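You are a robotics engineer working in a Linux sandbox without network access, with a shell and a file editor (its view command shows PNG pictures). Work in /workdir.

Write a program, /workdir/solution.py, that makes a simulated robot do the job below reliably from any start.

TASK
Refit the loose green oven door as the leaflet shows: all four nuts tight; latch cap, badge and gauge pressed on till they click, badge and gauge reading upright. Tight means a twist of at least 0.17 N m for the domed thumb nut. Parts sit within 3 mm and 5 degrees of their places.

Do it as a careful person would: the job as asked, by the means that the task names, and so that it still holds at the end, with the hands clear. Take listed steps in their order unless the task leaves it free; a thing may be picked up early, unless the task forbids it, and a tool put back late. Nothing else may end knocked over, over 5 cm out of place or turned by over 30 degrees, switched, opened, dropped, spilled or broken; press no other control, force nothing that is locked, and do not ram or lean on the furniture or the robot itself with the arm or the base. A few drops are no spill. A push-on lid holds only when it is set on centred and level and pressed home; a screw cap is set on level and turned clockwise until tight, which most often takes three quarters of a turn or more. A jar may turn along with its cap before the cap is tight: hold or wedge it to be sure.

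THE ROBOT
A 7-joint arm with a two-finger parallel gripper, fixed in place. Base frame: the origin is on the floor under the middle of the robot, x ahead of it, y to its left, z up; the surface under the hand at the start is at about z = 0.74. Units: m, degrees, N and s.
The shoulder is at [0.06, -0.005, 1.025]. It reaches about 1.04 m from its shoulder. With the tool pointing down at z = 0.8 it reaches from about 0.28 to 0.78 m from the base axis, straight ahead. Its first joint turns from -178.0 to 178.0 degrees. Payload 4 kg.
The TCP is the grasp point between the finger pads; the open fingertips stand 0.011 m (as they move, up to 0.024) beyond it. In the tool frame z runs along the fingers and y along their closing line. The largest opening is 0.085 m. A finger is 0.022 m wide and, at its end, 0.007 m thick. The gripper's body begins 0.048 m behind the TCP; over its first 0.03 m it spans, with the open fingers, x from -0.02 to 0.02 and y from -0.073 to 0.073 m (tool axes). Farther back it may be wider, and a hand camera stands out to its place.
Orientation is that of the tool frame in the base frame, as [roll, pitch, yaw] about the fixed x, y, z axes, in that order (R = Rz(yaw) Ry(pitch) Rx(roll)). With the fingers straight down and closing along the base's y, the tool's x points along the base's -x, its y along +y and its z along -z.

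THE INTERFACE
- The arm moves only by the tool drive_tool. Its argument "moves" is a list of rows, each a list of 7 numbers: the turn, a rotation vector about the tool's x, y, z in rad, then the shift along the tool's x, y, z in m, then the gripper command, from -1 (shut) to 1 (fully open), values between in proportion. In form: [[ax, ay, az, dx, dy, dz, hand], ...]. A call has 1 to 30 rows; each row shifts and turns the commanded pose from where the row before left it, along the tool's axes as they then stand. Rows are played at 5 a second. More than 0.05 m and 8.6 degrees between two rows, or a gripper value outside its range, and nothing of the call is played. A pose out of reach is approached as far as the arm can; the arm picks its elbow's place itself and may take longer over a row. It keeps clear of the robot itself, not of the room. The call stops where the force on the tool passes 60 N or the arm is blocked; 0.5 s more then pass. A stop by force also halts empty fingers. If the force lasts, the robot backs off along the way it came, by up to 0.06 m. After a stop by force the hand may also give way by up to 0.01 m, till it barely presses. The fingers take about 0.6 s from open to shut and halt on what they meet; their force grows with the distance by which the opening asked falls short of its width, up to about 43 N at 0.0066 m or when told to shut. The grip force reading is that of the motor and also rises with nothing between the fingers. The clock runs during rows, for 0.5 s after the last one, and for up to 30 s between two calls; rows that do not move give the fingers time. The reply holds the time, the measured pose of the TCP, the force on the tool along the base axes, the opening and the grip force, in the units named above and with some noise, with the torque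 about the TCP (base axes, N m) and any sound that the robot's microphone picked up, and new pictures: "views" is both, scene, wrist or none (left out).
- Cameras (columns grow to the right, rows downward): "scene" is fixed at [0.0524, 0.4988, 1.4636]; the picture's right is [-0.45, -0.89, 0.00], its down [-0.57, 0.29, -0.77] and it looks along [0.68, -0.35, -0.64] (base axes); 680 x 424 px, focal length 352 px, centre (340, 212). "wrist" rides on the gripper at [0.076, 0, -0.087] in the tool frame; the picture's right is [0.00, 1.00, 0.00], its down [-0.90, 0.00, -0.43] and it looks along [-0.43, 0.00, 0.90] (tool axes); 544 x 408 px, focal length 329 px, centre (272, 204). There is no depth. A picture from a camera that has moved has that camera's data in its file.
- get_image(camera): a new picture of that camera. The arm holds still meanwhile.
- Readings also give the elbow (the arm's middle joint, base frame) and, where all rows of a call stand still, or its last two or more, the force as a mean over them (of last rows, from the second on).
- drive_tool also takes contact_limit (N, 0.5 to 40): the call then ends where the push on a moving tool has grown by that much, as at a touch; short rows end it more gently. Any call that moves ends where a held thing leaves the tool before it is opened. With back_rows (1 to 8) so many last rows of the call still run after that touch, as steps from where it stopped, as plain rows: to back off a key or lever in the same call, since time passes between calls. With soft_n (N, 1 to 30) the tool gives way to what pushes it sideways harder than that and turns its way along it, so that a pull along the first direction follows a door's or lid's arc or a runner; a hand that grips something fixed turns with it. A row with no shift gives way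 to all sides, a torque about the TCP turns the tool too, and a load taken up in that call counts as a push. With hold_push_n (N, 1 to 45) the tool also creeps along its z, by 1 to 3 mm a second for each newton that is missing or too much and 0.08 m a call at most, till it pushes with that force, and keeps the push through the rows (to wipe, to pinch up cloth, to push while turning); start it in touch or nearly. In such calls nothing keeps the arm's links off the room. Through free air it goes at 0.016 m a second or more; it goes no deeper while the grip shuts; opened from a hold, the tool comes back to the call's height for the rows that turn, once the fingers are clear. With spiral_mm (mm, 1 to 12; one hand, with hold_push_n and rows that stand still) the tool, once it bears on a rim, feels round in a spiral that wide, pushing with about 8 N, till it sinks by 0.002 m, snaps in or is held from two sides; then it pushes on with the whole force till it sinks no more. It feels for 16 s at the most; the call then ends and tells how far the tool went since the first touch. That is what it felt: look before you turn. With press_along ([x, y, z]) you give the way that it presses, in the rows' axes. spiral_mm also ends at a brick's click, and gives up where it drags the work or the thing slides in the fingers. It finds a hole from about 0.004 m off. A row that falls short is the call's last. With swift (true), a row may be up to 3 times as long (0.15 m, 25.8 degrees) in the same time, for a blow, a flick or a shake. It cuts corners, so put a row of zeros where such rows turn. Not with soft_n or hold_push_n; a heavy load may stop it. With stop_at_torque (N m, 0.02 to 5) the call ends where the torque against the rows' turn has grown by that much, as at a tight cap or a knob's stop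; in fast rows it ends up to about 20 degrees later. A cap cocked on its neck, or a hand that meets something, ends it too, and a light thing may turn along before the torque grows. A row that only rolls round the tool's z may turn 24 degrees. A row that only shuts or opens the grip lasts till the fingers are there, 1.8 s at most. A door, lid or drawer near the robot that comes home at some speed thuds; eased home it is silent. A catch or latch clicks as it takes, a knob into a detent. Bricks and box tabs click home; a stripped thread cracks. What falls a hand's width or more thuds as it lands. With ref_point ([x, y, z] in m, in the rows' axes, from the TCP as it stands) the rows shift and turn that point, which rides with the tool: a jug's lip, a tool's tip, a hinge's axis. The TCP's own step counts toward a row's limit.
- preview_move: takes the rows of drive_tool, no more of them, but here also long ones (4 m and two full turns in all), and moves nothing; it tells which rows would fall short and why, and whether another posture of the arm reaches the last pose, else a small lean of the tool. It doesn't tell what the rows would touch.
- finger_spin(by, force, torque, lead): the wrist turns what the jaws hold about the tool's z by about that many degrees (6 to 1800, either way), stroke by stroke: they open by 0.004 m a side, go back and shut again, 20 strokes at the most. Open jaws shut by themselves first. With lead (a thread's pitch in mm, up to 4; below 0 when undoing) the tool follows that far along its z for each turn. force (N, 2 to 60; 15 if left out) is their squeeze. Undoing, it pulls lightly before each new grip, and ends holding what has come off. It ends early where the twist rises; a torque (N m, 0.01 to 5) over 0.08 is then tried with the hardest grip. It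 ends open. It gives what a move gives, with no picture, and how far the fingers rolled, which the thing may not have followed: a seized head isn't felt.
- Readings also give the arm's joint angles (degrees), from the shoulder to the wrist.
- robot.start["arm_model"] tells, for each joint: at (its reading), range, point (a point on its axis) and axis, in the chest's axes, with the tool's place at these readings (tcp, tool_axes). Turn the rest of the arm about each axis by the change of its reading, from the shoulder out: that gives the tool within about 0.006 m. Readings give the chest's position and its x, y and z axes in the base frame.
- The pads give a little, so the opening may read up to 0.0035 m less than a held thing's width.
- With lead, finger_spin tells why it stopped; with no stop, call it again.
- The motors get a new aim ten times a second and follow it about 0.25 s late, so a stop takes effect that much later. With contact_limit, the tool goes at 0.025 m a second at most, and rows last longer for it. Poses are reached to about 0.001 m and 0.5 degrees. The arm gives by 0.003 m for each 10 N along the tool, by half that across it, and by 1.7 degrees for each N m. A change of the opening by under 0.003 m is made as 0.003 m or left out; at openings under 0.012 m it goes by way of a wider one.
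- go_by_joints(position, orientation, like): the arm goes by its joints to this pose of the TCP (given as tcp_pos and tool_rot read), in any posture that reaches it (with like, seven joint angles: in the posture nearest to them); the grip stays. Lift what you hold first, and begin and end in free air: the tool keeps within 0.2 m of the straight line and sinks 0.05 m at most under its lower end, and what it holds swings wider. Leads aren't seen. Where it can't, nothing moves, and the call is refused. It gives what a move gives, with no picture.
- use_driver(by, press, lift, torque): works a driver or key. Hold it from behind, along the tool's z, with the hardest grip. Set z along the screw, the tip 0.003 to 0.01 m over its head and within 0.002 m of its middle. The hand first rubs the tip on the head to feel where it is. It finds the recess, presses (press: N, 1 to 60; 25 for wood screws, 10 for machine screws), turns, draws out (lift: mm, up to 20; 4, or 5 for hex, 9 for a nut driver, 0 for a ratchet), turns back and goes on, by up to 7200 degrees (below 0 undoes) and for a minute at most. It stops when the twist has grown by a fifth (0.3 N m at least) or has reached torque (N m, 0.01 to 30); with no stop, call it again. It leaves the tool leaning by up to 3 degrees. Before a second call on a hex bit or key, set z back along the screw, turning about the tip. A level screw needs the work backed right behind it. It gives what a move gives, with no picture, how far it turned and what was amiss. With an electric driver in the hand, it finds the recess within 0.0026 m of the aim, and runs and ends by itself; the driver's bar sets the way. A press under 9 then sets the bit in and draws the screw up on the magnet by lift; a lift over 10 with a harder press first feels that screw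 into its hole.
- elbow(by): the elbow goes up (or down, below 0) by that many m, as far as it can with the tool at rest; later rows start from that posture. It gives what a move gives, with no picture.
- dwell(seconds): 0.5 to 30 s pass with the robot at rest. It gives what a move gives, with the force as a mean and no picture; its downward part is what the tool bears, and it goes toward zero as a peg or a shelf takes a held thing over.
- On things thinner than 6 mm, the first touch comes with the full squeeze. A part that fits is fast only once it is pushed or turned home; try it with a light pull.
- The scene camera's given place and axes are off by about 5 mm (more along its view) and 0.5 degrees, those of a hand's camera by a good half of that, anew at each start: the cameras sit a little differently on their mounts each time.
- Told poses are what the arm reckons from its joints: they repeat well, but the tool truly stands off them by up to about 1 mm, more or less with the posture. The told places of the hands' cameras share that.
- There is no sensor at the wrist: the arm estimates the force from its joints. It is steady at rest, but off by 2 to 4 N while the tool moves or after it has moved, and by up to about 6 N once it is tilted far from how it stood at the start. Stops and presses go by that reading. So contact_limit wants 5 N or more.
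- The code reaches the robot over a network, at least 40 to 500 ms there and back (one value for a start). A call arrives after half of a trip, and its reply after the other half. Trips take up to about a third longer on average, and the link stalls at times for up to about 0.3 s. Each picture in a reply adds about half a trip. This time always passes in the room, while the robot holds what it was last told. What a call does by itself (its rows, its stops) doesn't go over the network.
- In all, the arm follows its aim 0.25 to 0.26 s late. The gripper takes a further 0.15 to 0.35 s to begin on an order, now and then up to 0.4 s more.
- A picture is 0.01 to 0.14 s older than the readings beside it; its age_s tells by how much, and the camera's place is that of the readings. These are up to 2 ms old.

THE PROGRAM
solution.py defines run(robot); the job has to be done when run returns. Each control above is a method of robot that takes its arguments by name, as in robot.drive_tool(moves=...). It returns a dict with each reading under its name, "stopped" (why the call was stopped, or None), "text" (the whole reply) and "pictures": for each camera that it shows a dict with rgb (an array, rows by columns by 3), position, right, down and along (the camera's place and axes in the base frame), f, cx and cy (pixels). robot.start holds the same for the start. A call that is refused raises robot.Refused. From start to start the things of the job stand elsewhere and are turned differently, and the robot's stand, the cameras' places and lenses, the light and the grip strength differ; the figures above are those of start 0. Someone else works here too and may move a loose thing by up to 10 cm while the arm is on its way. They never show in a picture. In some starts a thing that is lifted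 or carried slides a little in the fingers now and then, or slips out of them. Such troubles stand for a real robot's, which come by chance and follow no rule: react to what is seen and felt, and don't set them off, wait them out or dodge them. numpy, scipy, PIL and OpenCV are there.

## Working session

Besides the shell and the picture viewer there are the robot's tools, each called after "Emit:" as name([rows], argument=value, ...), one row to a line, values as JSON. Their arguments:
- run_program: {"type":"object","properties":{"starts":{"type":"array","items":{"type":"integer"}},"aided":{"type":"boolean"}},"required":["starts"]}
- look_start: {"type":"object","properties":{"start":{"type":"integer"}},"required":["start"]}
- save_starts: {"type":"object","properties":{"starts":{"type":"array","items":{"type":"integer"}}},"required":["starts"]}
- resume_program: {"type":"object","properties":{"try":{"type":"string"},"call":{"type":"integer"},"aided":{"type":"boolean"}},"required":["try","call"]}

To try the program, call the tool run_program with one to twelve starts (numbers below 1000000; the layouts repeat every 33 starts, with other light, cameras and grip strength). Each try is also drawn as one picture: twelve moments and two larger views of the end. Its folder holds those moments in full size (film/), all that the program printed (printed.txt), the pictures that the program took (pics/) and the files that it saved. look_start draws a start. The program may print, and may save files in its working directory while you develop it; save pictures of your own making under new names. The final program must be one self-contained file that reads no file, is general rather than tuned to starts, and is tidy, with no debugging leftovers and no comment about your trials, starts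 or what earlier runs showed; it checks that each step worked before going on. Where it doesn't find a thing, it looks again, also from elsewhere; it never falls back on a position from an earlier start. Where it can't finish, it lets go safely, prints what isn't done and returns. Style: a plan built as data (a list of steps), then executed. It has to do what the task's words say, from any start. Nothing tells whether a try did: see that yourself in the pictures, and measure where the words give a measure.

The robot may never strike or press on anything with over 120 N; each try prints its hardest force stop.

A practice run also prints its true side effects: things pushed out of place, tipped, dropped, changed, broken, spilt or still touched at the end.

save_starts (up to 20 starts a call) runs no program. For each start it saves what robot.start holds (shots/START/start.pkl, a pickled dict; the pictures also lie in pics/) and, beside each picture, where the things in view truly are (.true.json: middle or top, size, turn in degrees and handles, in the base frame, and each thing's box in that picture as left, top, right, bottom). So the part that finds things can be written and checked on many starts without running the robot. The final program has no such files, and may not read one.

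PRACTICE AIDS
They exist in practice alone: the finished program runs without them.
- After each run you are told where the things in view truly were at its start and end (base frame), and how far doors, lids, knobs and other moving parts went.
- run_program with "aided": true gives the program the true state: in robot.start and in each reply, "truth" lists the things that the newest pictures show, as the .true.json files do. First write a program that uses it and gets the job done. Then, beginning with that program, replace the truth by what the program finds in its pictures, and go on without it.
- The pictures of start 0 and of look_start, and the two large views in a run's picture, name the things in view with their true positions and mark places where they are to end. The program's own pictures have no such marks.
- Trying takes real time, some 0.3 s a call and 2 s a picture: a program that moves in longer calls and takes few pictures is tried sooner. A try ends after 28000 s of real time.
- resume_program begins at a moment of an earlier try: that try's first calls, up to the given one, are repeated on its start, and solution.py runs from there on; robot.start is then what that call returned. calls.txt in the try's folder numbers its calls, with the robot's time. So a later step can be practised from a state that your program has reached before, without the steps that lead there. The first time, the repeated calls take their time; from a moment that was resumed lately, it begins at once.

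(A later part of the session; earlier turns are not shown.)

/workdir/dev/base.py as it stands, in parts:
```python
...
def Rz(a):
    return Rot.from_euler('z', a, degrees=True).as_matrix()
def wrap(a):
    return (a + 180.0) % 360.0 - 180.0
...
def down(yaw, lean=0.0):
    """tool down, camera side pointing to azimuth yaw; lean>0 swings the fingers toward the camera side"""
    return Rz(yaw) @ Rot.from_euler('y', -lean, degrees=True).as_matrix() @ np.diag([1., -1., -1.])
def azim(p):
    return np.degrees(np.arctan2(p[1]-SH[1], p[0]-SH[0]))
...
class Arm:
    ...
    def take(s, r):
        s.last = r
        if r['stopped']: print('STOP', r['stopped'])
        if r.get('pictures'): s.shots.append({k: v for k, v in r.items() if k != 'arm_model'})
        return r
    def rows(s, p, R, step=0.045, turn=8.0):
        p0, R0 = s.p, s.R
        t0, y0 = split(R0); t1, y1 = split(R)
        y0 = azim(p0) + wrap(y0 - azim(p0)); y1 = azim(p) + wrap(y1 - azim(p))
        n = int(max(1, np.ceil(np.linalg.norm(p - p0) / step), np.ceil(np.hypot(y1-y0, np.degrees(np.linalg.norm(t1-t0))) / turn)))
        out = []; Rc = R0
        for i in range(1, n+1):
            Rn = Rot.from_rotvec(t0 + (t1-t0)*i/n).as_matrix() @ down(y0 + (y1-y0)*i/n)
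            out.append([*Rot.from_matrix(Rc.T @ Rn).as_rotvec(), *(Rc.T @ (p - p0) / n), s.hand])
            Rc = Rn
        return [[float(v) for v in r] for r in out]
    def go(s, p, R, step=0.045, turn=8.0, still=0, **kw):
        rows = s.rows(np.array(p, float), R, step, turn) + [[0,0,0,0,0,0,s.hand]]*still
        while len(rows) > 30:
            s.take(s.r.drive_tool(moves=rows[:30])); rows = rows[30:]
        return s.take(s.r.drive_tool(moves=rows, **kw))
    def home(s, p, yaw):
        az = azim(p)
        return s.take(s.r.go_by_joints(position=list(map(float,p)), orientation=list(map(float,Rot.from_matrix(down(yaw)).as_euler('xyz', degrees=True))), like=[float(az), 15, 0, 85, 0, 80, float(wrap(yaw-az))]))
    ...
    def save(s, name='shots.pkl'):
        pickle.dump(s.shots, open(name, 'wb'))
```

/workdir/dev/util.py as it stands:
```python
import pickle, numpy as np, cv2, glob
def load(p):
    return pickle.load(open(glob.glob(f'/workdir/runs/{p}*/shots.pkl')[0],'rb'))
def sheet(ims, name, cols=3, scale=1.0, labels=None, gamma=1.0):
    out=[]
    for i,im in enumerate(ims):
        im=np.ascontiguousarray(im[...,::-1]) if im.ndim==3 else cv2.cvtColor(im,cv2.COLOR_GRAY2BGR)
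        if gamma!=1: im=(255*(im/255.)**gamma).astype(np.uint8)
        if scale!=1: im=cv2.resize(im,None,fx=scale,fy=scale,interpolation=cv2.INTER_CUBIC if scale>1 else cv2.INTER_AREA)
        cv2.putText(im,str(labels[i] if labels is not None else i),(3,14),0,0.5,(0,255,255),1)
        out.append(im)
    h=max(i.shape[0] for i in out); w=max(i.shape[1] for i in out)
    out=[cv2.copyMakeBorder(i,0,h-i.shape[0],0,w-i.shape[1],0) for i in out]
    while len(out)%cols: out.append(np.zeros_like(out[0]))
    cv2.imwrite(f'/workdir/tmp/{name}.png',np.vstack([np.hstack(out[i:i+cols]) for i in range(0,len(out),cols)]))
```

View /workdir/runs/008_start8/film.png

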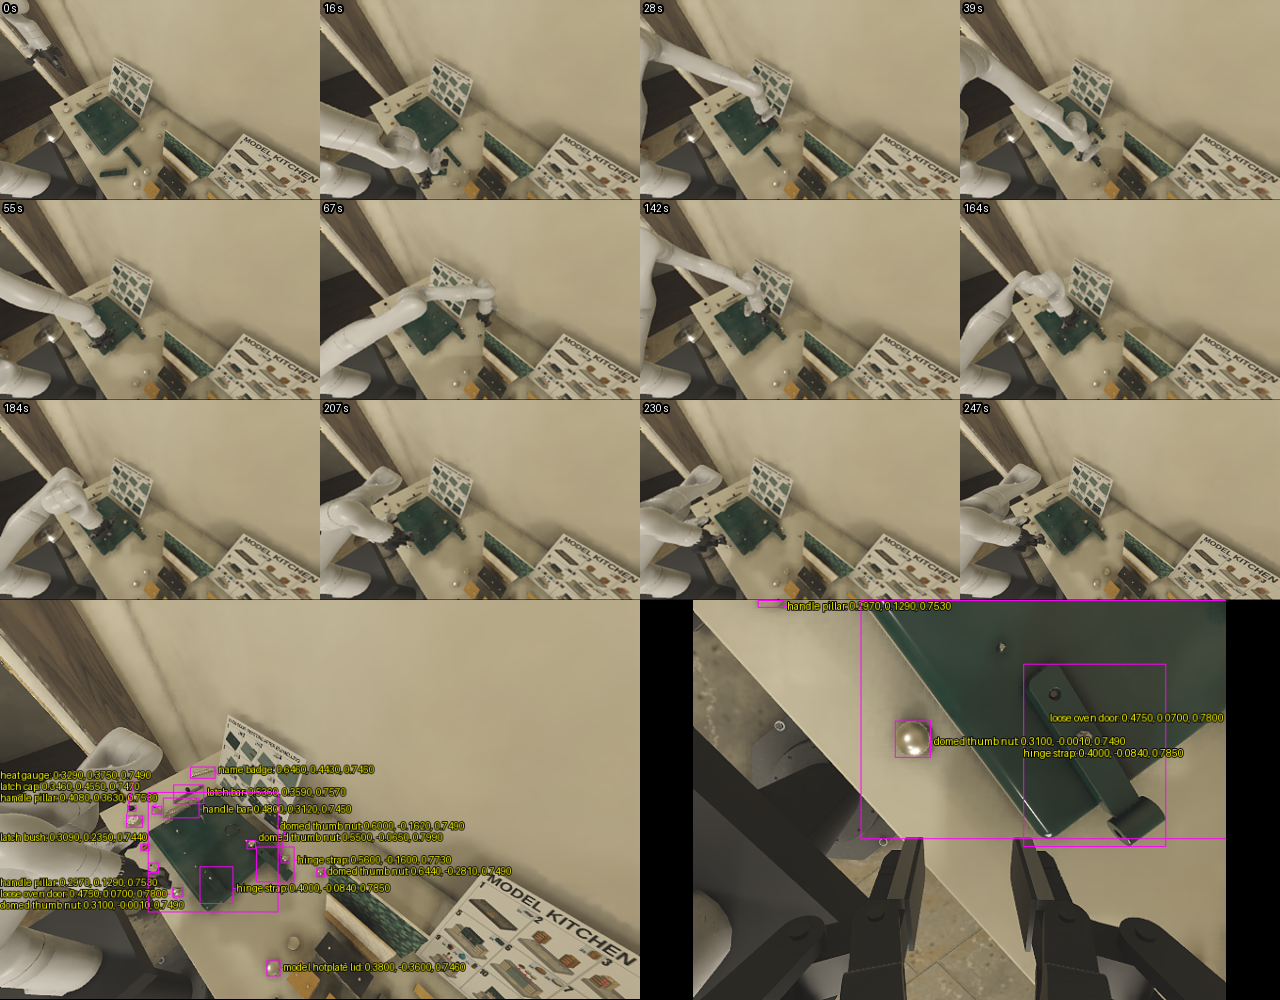

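```bash
cd /workdir/dev; python3 -c "
from util import *
S=load('008'); print(len(S))
sheet([S[i]['pictures']['wrist']['rgb'] for i in [1,3,4,7,9,10,13,15,16]],'a',3,gamma=0.8)
"; head -50 ../runs/008_start8/calls.txt | cut -c1-200
```

```text
42
1 8.6 s go_by_joints
2 10.1 s drive_tool
3 13.2 s drive_tool
4 15.6 s drive_tool
5 17.2 s drive_tool
6 18.8 s drive_tool
7 20.2 s drive_tool
8 21.8 s drive_tool
9 24.2 s drive_tool
10 25.8 s drive_tool
11 27.7 s drive_tool
12 29.2 s drive_tool
13 30.4 s drive_tool
14 32.1 s drive_tool
15 33.8 s drive_tool
16 35.5 s drive_tool
17 37.5 s drive_tool
18 39.1 s drive_tool
19 40.8 s drive_tool
20 42.4 s drive_tool
21 48.0 s drive_tool
22 49.6 s drive_tool
23 53.0 s drive_tool
24 54.6 s drive_tool
25 55.8 s drive_tool
26 57.6 s drive_tool
27 61.7 s drive_tool
28 63.5 s drive_tool
29 65.5 s drive_tool
30 67.1 s drive_tool
31 68.8 s drive_tool
32 70.3 s drive_tool
33 73.2 s drive_tool
34 74.6 s drive_tool
35 77.9 s drive_tool
36 141.6 s finger_spin
37 143.1 s drive_tool
38 145.5 s drive_tool
39 147.4 s drive_tool
40 148.4 s drive_tool
41 149.4 s drive_tool
42 151.3 s drive_tool
43 152.3 s drive_tool
44 153.8 s drive_tool
45 154.9 s drive_tool
46 156.1 s drive_tool
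47 157.1 s drive_tool
48 164.1 s drive_tool
49 170.3 s drive_tool
50 172.7 s finger_spin
```

View /workdir/tmp/a.png

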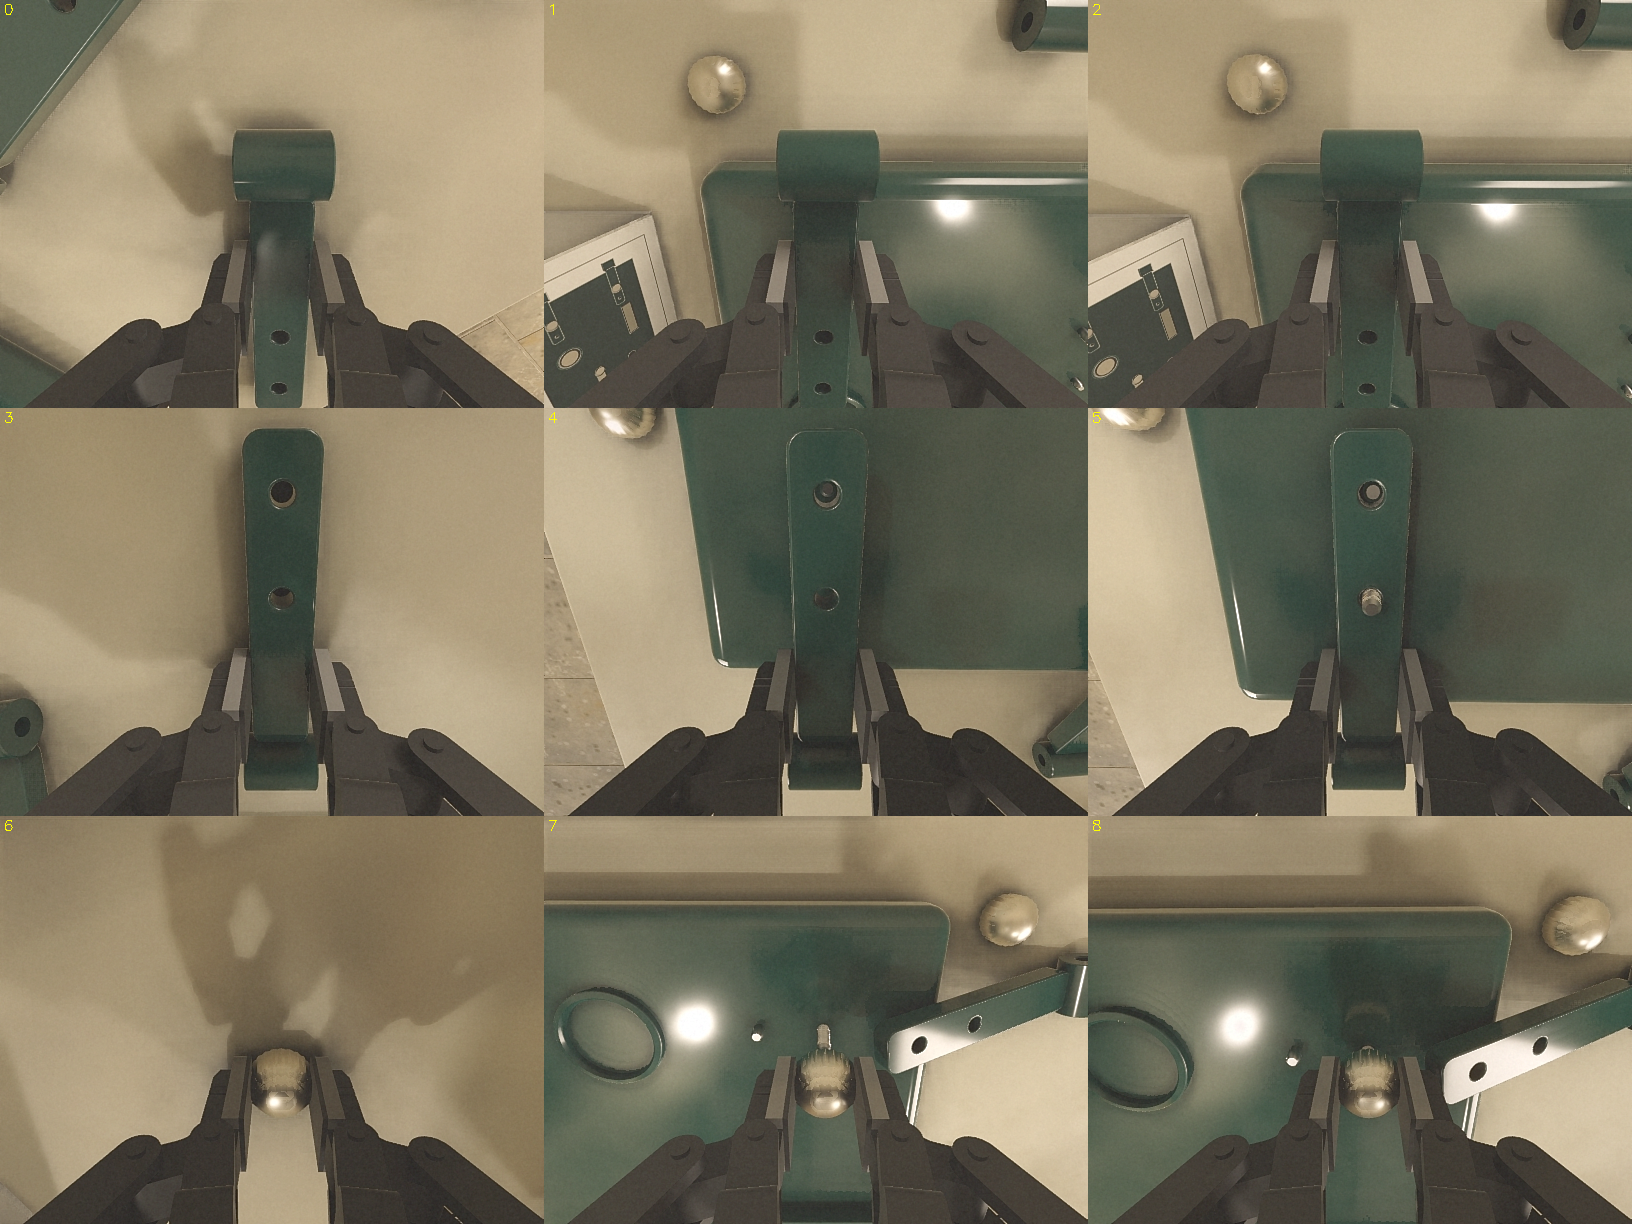

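```bash
cd /workdir; python3 - <<'EOF'
s=open('dev/base.py').read()
s=s.replace("y0 = azim(p0) + wrap(y0 - azim(p0)); y1","j=s.last['joint angles'][6]; y0 = azim(p0) + j + wrap(y0 - azim(p0) - j); y1")
open('dev/base.py','w').write(s)
EOF
cat > dev/exp2.py <<'EOF'

MM=1e-3
def tip(w):
    return (11+np.sqrt(57.1**2-(w/2-5)**2)-43.8)*MM
def H(w): return 2*w/85-1
def brief(r, tag=''):
    print(tag, 't',r['t'],'p',r['tcp_pos'],'rot',r['tool_rot'],'F',r['force'],'M',r['ft_torque'],'w',r['grip_width'],'J',[round(j) for j in r['joint angles']],'stop',(r['stopped'] or '')[:90], {k:v for k,v in r.items() if k not in ('t','tcp_pos','tool_rot','force','ft_torque','grip_width','grip_force','stopped','text','pictures','truth','joint angles','elbow','chest position','chest axes','mean force','arm_model',"joints allow a turn about the tool's z of")})
# name, width, grasp x, target u, v, base z, lowest fingertip above base
STEPS=[('hinge strap',22.4,-15,154.3,75,34,2),('hinge strap',22.4,-15,154.3,-75,34,2),
       ('domed thumb nut',25,0,135,75,45,2),
       ('latch bush',21.4,0,-95,-60,34,1.5),('latch bar',13.5,40,-147.2,-60,42,1.5),('latch cap',22,0,-95,-60,50,2),
       ('handle pillar',19.6,0,-172,25,34,8),('handle pillar',19.6,0,-72,25,34,8),('handle bar',19,0,-120.8,25,60,2),
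       ('domed thumb nut',25,0,-172,25,71,2),
       ('heat gauge',44,0,25,70,34,7),('name badge',28,0,25,-85,34,2)]
def run(robot):
    a = Arm(robot)
    rng=np.random.default_rng(int(abs(robot.start['pictures']['scene']['position'][0])*1e5))
    T = {}
    for t in robot.start['truth']: T.setdefault(t['name'], []).append(t)
    door=T['loose oven door'][0]; c=np.array(door['centre']); c[2]=0.74; dy=door['yaw']
    a.home([c[0]-0.05, c[1], 1.0], 0)
    nuts=0
    try:
      for name,w,gx,u,v,z,low in STEPS:
        t=T[name].pop(); p=np.array(t['centre']); p[2]=0.74; yaw=t['yaw']
        print('=====',name,p,yaw)
        long=name in('hinge strap','latch bar','handle bar','name badge','heat gauge')
        tgt=c+Rz(dy)@np.array([u+gx,v,z])*MM
        if long:
            k=min((0,180),key=lambda k:max(abs(wrap(yaw+k-azim(p))),abs(wrap(dy+k-azim(tgt)))))
            y0,y1=yaw+k,dy+k
        else: y0=azim(p); y1=dy+(90 if 'cap' not in name else 180)
        a.hand=1
        g=p+Rz(yaw)@[gx*MM,0,0]
        a.go([*g[:2],0.9],down(y0))
        r=a.go([*g[:2],0.82],down(y0),still=2,views='wrist')
        t=min([t for t in r['truth'] if t['name']==name],key=lambda t:np.linalg.norm(np.array(t['centre'])-p))
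        if np.linalg.norm(np.array(t['centre'][:2])-p[:2])>0.002: print('MOVED',t)
        p=np.array(t['centre']); p[2]=0.74
        if long: y0+=t['yaw']-yaw
        yaw=t['yaw']; g=p+Rz(yaw)@[gx*MM,0,0]
        a.hand=H(w+16); h=tip(w)+low*MM
        a.go(g+[0,0,0.08],down(y0),still=2)
        a.go(g+[0,0,h],down(y0),step=0.02,still=1)
        a.hand=-1
        brief(a.take(robot.drive_tool(moves=[[0,0,0,0,0,0,-1]],views='wrist')),'shut')
        a.go(g+[0,0,0.14],down(y0))
        off=np.r_[rng.normal(0,1.0,2),0]*MM; print('offset',off*1000)
        tgt=tgt+off
        a.go([*tgt[:2],0.88],down(y1))
        up={'hinge strap':20,'domed thumb nut':9,'latch bush':24,'latch bar':16,'latch cap':8,'handle pillar':46,'handle bar':20,'heat gauge':4,'name badge':5}[name]*MM
        brief(a.go(tgt+[0,0,h+up+0.006],down(y1),still=2,views='wrist'),'hover')
        r=a.go(tgt+[0,0,h-0.003],down(y1),step=0.003,contact_limit=6); brief(r,'set')
        above=lambda:(a.p[2]-tgt[2]-h)*1000
        print('above seat mm',above())
        press=name in('latch cap','heat gauge','name badge')
        if above()>up*1000-1.0:
            r=a.take(robot.drive_tool(moves=[[0,0,0,0,0,0,-1]]*3,hold_push_n=10,spiral_mm=4,views='wrist')); brief(r,'spiral')
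            print('above seat mm',above(),'lateral',(a.p-tgt+off)[:2]*1000)
        if name=='domed thumb nut':
            nuts+=1
            for i in range(4 if nuts==1 else 0):
                r=a.take(robot.finger_spin(by=1800,force=15,torque=0.25,lead=1.0)); brief(r,'spin')
                print('above seat mm',above())
                if r['stopped'] or len(r)>16: print(r['text'])
                if r['stopped']: break
            if nuts==2:
                r=a.take(robot.drive_tool(moves=[[0,0,0.4,0,0,0,-1]]*6,hold_push_n=5)); brief(r,'turn'); print('above seat mm',above())
                for i in range(10):
                    a.take(robot.drive_tool(moves=[[0,0,0,0,0,0,H(33)]]+[[0,0,-0.4,0,0,0,H(33)]]*12+[[0,0,0,0,0,0,H(22.5)]]))
                    r=a.take(robot.drive_tool(moves=[[0,0,0.4,0,0,0.00006,H(22.5)]]*12,stop_at_torque=0.2)); brief(r,'turn'); print('above seat mm',above(),r['grip_force'])
                    if r['stopped']: break
                r=a.take(robot.finger_spin(by=1800,force=15,torque=0.25,lead=1.0)); brief(r,'spin')
        elif press:
            for f in(15,30,44):
                r=a.take(robot.drive_tool(moves=[[0,0,0,0,0,0,-1]]*6,hold_push_n=f)); brief(r,'press %d'%f)
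                print('above seat mm',above())
            a.take(robot.drive_tool(moves=[[0,0,0,0,0,-0.014,-1]]))
        a.hand=H(w+14)
        brief(a.take(robot.drive_tool(moves=[[0,0,0,0,0,0,a.hand]])),'open')
        r=a.take(robot.drive_tool(moves=[[0,0,0,0,0,-0.035,a.hand]]*2,views='wrist'))
        print([t for t in r['truth'] if t['name'] in(name,'loose oven door') and t['centre'][2]>0.765])
    finally:
        a.save()
EOF
cat dev/base.py dev/exp2.py > solution.py
```

```text
(no output)
```

Emit:
run_program(starts=[8,41,74], aided=true)

```text
start 8: the program ran to its end; ended at 607 s after 161 calls; force stops 0; side effects: od door was pushed out of place; picture: runs/009_start8/film.png
truly, at the start (base frame, m): hinge strap middle [0.33, -0.236, 0.751], turned -43.0 degrees; hinge strap middle [0.446, -0.245, 0.751], turned 89.0 degrees; handle pillar middle [0.297, 0.129, 0.753], turned 177.0 degrees; handle pillar middle [0.408, 0.363, 0.753], turned -59.0 degrees; handle bar middle [0.48, 0.312, 0.745], turned -10.0 degrees; latch bush middle [0.309, 0.235, 0.744], turned -160.0 degrees; latch bar middle [0.536, 0.359, 0.757], turned -1.0 degrees; domed thumb nut middle [0.731, -0.243, 0.749], turned 159.0 degrees; domed thumb nut middle [0.644, -0.281, 0.749], turned -27.0 degrees; domed thumb nut middle [0.6, -0.162, 0.749], turned 162.0 degrees; domed thumb nut middle [0.31, -0.001, 0.749], turned 146.0 degrees; latch cap middle [0.346, 0.455, 0.747], turned 2.0 degrees; name badge middle [0.646, 0.443, 0.745], turned 159.0 degrees; heat gauge middle [0.329, 0.375, 0.749], turned 106.0 degrees; loose oven door middle [0.475, 0.07, 0.78], turned -90.0 degrees; leaflet middle [0.743, 0.119, 0.873], turned -90.0 degrees
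truly, at the end (base frame, m): hinge strap middle [0.39, -0.169, 0.785], turned -90.0 degrees; hinge strap middle [0.54, -0.168, 0.785], turned -90.0 degrees; handle pillar middle [0.488, 0.057, 0.787], turned 148.0 degrees; handle bar middle [0.487, 0.107, 0.805], turned -89.0 degrees; latch bar middle [0.403, 0.133, 0.799], turned -90.0 degrees; domed thumb nut middle [0.731, -0.243, 0.749], turned 159.0 degrees; domed thumb nut middle [0.644, -0.281, 0.749], turned -27.0 degrees; domed thumb nut middle [0.487, 0.157, 0.822], turned -159.0 degrees; domed thumb nut middle [0.539, -0.149, 0.795], turned 130.0 degrees; latch cap middle [0.403, 0.08, 0.798], turned 34.0 degrees; name badge middle [0.391, 0.043, 0.797], turned -92.0 degrees; heat gauge middle [0.534, -0.039, 0.783], turned -89.0 degrees; loose oven door middle [0.463, -0.015, 0.78], turned -90.0 degrees; leaflet middle [0.743, 0.119, 0.873], turned -90.0 degrees; model hotplate lid middle [0.38, -0.36, 0.746], turned -88.0 degrees; model hotplate lid middle [0.45, -0.36, 0.746], turned -87.0 degrees
0.0, -0.4, -21.2] F [-0.6, -1.7, 0.7] M [0.16, -0.01, 0.22] w 0.0281 J [38, 85, 27, 2, -27, 93, -58] stop  {}
offset [-1.10449964 -1.32813436  0.        ]
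hover t 588.6 p [0.3904, 0.0441, 0.8157] rot [179.7, -0.3, 89.9] F [-0.4, -2.6, 15.1] M [0.38, 0.02, 0.33] w 0.0281 J [10, 26, 4, 126, -4, 28, 87] stop  {}
STOP stopped in row 2: the force on the tool changed by as much as was asked; the commanded pose now lies on the row's line, as far along as the tool got
set t 590.0 p [0.3902, 0.0441, 0.8157] rot [179.7, -0.1, 89.9] F [0.7, -1.8, 2.3] M [0.2, 0.08, 0.34] w 0.0281 J [10, 26, 4, 126, -4, 28, 86] stop stopped in row 2: the force on the tool changed by as much as was asked; the commanded pos {'stopped in row 2': "the force on the tool changed by as much as was asked; the commanded pose now lies on the row's line, as far along as the tool got"}
above seat mm 16.11374280908508
STOP stopped in row 3: it sank and bears again, or is held from two sides; the commanded pose is now the measured one
spiral t 596.6 p [0.3914, 0.0423, 0.8156] rot [179.5, -0.2, 88.7] F [0.7, 0.1, 0.4] M [-0.04, 0.14, 0.23] w 0.0281 J [10, 26, 4, 126, -4, 27, 86] stop stopped in row 3: it sank and bears again, or is held from two sides; the commanded pose i {'the tool went since the first touch': [0.0011, -0.0015, -0.0001], 'stopped in row 3': 'it sank and bears again, or is held from two sides; the commanded pose is now the measured one'}
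above seat mm 16.013742809085088 lateral [ 1.4 -2.7]
press 15 t 598.8 p [0.3915, 0.0425, 0.8151] rot [179.4, -0.2, 88.7] F [-2.1, 1.1, 15.8] M [-0.42, 0.29, 0.15] w 0.0281 J [10, 26, 4, 126, -4, 27, 85] stop  {}
above seat mm 15.513742809085143
press 30 t 600.7 p [0.3917, 0.0425, 0.8147] rot [179.2, -0.3, 88.5] F [-5.3, 0.5, 29.9] M [0.04, 0.23, 0.14] w 0.0281 J [10, 26, 4, 126, -4, 27, 85] stop  {}
above seat mm 15.113742809085077
press 44 t 602.8 p [0.3918, 0.0426, 0.8135] rot [179.2, -0.3, 88.4] F [-7.7, 0.8, 43.4] M [-0.2, 0.36, 0.07] w 0.0281 J [10, 26, 4, 126, -4, 27, 85] stop  {}
above seat mm 13.913742809085097
open t 605.7 p [0.3917, 0.0427, 0.8134] rot [179.2, -0.3, 88.8] F [0.1, -1.4, 0.3] M [0.18, 0.16, 0.29] w 0.0419 J [9, 26, 3, 127, -4, 26, 86] stop  {}
[{'name': 'name badge', 'centre': [0.391, 0.043, 0.797], 'size': [0.1, 0.028, 0.01], 'yaw': -92.0, 'tilt': 22, 'foot_top_z': [0.774, 0.821]}, {'name': 'loose oven door', 'centre': [0.463, -0.015, 0.78], 'size': [0.39, 0.27, 0.08], 'yaw': -90.0, 'tilt': 0, 'foot_top_z': [0.74, 0.82]}]

start 41: the program crashed; ended at 0 s after 0 calls; force stops 0; side effects: none; picture: runs/009_start41/film.png
truly, at the start (base frame, m): hinge strap middle [0.33, -0.236, 0.751], turned -43.0 degrees; hinge strap middle [0.446, -0.245, 0.751], turned 89.0 degrees; handle pillar middle [0.297, 0.129, 0.753], turned 177.0 degrees; handle pillar middle [0.408, 0.363, 0.753], turned -59.0 degrees; handle bar middle [0.48, 0.312, 0.745], turned -10.0 degrees; latch bush middle [0.309, 0.235, 0.744], turned -160.0 degrees; latch bar middle [0.536, 0.359, 0.757], turned -1.0 degrees; domed thumb nut middle [0.731, -0.243, 0.749], turned 159.0 degrees; domed thumb nut middle [0.644, -0.281, 0.749], turned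 -27.0 degrees; domed thumb nut middle [0.6, -0.162, 0.749], turned 162.0 degrees; domed thumb nut middle [0.31, -0.001, 0.749], turned 146.0 degrees; latch cap middle [0.346, 0.455, 0.747], turned 2.0 degrees; name badge middle [0.646, 0.443, 0.745], turned 159.0 degrees; heat gauge middle [0.329, 0.375, 0.749], turned 106.0 degrees
truly, at the end (base frame, m): hinge strap middle [0.33, -0.236, 0.751], turned -43.0 degrees; hinge strap middle [0.446, -0.245, 0.751], turned 89.0 degrees; handle pillar middle [0.297, 0.129, 0.753], turned 177.0 degrees; handle pillar middle [0.408, 0.363, 0.753], turned -59.0 degrees; handle bar middle [0.48, 0.312, 0.745], turned -10.0 degrees; latch bush middle [0.309, 0.235, 0.744], turned -160.0 degrees; latch bar middle [0.536, 0.359, 0.757], turned -1.0 degrees; domed thumb nut middle [0.731, -0.243, 0.749], turned 159.0 degrees; domed thumb nut middle [0.644, -0.281, 0.749], turned -27.0 degrees; domed thumb nut middle [0.6, -0.162, 0.749], turned 162.0 degrees; domed thumb nut middle [0.31, -0.001, 0.749], turned 146.0 degrees; latch cap middle [0.346, 0.455, 0.747], turned 2.0 degrees; name badge middle [0.646, 0.443, 0.745], turned 159.0 degrees; heat gauge middle [0.329, 0.375, 0.749], turned 106.0 degrees
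Traceback (most recent call last):
  File "solution.py", line 79, in run
    door=T['loose oven door'][0]; c=np.array(door['centre']); c[2]=0.74; dy=door['yaw']
         ~^^^^^^^^^^^^^^^^^^^
KeyError: 'loose oven door'

start 74: the program ran to its end; ended at 595 s after 165 calls; force stops 0; side effects: od door was pushed out of place; picture: runs/009_start74/film.png
truly, at the start (base frame, m): hinge strap middle [0.33, -0.236, 0.751], turned -43.0 degrees; hinge strap middle [0.446, -0.245, 0.751], turned 89.0 degrees; handle pillar middle [0.297, 0.129, 0.753], turned 177.0 degrees; handle pillar middle [0.408, 0.363, 0.753], turned -59.0 degrees; handle bar middle [0.48, 0.312, 0.745], turned -10.0 degrees; latch bush middle [0.309, 0.235, 0.744], turned -160.0 degrees; latch bar middle [0.536, 0.359, 0.757], turned -1.0 degrees; domed thumb nut middle [0.731, -0.243, 0.749], turned 159.0 degrees; domed thumb nut middle [0.644, -0.281, 0.749], turned -27.0 degrees; domed thumb nut middle [0.6, -0.162, 0.749], turned 162.0 degrees; domed thumb nut middle [0.31, -0.001, 0.749], turned 146.0 degrees; latch cap middle [0.346, 0.455, 0.747], turned 2.0 degrees; name badge middle [0.646, 0.443, 0.745], turned 159.0 degrees; heat gauge middle [0.329, 0.375, 0.749], turned 106.0 degrees; loose oven door middle [0.475, 0.07, 0.78], turned -90.0 degrees; leaflet middle [0.743, 0.119, 0.873], turned -90.0 degrees
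truly, at the end (base frame, m): hinge strap middle [0.392, -0.148, 0.785], turned -91.0 degrees; hinge strap middle [0.543, -0.149, 0.785], turned -91.0 degrees; handle pillar middle [0.496, 0.076, 0.787], turned 148.0 degrees; handle bar middle [0.496, 0.126, 0.805], turned -92.0 degrees; latch bush middle [0.41, 0.101, 0.778], turned 156.0 degrees; latch bar middle [0.411, 0.154, 0.799], turned -90.0 degrees; domed thumb nut middle [0.731, -0.243, 0.749], turned 159.0 degrees; domed thumb nut middle [0.644, -0.281, 0.749], turned -27.0 degrees; domed thumb nut middle [0.543, -0.131, 0.795], turned 134.0 degrees; latch cap middle [0.41, 0.101, 0.798], turned 33.0 degrees; name badge middle [0.384, 0.047, 0.783], turned -93.0 degrees; heat gauge middle [0.539, -0.021, 0.783], turned -90.0 degrees; loose oven door middle [0.469, 0.005, 0.78], turned -91.0 degrees; leaflet middle [0.743, 0.119, 0.873], turned -90.0 degrees; model hotplate lid middle [0.38, -0.36, 0.746], turned -88.0 degrees; model hotplate lid middle [0.45, -0.36, 0.746], turned -87.0 degrees
3], 'size': [0.044, 0.044, 0.018], 'yaw': -90.0, 'tilt': 0, 'foot_top_z': [0.774, 0.792]}, {'name': 'loose oven door', 'centre': [0.475, 0.07, 0.78], 'size': [0.39, 0.27, 0.08], 'yaw': -90.0, 'tilt': 0, 'foot_top_z': [0.74, 0.82]}]
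===== name badge [0.646 0.443 0.74 ] 159.0
shut t 559.2 p [0.6451, 0.4431, 0.7653] rot [-179.9, -0.1, -21.0] F [-0.3, 1.3, -0.1] M [-0.05, 0.14, 0.23] w 0.0281 J [38, 85, 22, 3, -22, 93, -58] stop  {}
offset [ 0.32927295 -0.25994705  0.        ]
hover t 567.2 p [0.3911, 0.0449, 0.8139] rot [179.8, -0.4, 89.8] F [-0.4, 0.7, 8.2] M [0.22, -0.13, 0.08] w 0.0281 J [11, 26, 5, 126, -5, 28, 88] stop  {}
STOP stopped in row 2: the force on the tool changed by as much as was asked; the commanded pose now lies on the row's line, as far along as the tool got
set t 568.3 p [0.3908, 0.0446, 0.8137] rot [179.8, -0.2, 89.8] F [-0.5, 0.9, 1.1] M [-0.25, -0.02, 0.11] w 0.0281 J [11, 26, 5, 126, -5, 28, 88] stop stopped in row 2: the force on the tool changed by as much as was asked; the commanded pos {'stopped in row 2': "the force on the tool changed by as much as was asked; the commanded pose now lies on the row's line, as far along as the tool got"}
above seat mm 14.113742809085075
spiral t 585.5 p [0.3853, 0.0453, 0.8089] rot [-180.0, 0.3, 88.8] F [-2.6, -0.1, 3.1] M [-0.05, -0.31, 0.37] w 0.0281 J [11, 27, 4, 127, -4, 26, 85] stop  {'the tool went since the first touch': [-0.0053, 0.0009, -0.0046]}
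above seat mm 9.31374280908505 lateral [-4.7  0.3]
press 15 t 587.3 p [0.3852, 0.0455, 0.8087] rot [179.8, 0.7, 88.7] F [-4.0, 0.4, 15.6] M [-0.29, -0.22, 0.37] w 0.0281 J [12, 27, 5, 127, -3, 26, 84] stop  {}
above seat mm 9.113742809085071
press 30 t 589.1 p [0.3855, 0.0465, 0.8032] rot [179.7, 0.3, 88.7] F [-7.0, -0.2, 27.8] M [0.03, 0.04, 0.17] w 0.0281 J [11, 28, 4, 128, -4, 25, 84] stop  {}
above seat mm 3.6137428090851214
press 44 t 590.9 p [0.3854, 0.0462, 0.7977] rot [179.6, 0.0, 88.6] F [-9.8, 0.4, 43.1] M [0.02, 0.06, 0.33] w 0.0281 J [10, 28, 4, 128, -4, 24, 85] stop  {}
above seat mm -1.886257190914939
open t 594.2 p [0.3852, 0.0458, 0.7976] rot [-180.0, 0.1, 88.6] F [-0.5, 0.0, -0.5] M [0.01, -0.07, 0.24] w 0.0421 J [10, 28, 3, 128, -4, 24, 85] stop  {}
[{'name': 'name badge', 'centre': [0.384, 0.047, 0.783], 'size': [0.1, 0.028, 0.01], 'yaw': -93.0, 'tilt': 4, 'foot_top_z': [0.774, 0.792]}, {'name': 'loose oven door', 'centre': [0.469, 0.005, 0.78], 'size': [0.39, 0.27, 0.08], 'yaw': -91.0, 'tilt': 0, 'foot_top_z': [0.74, 0.82]}]
```

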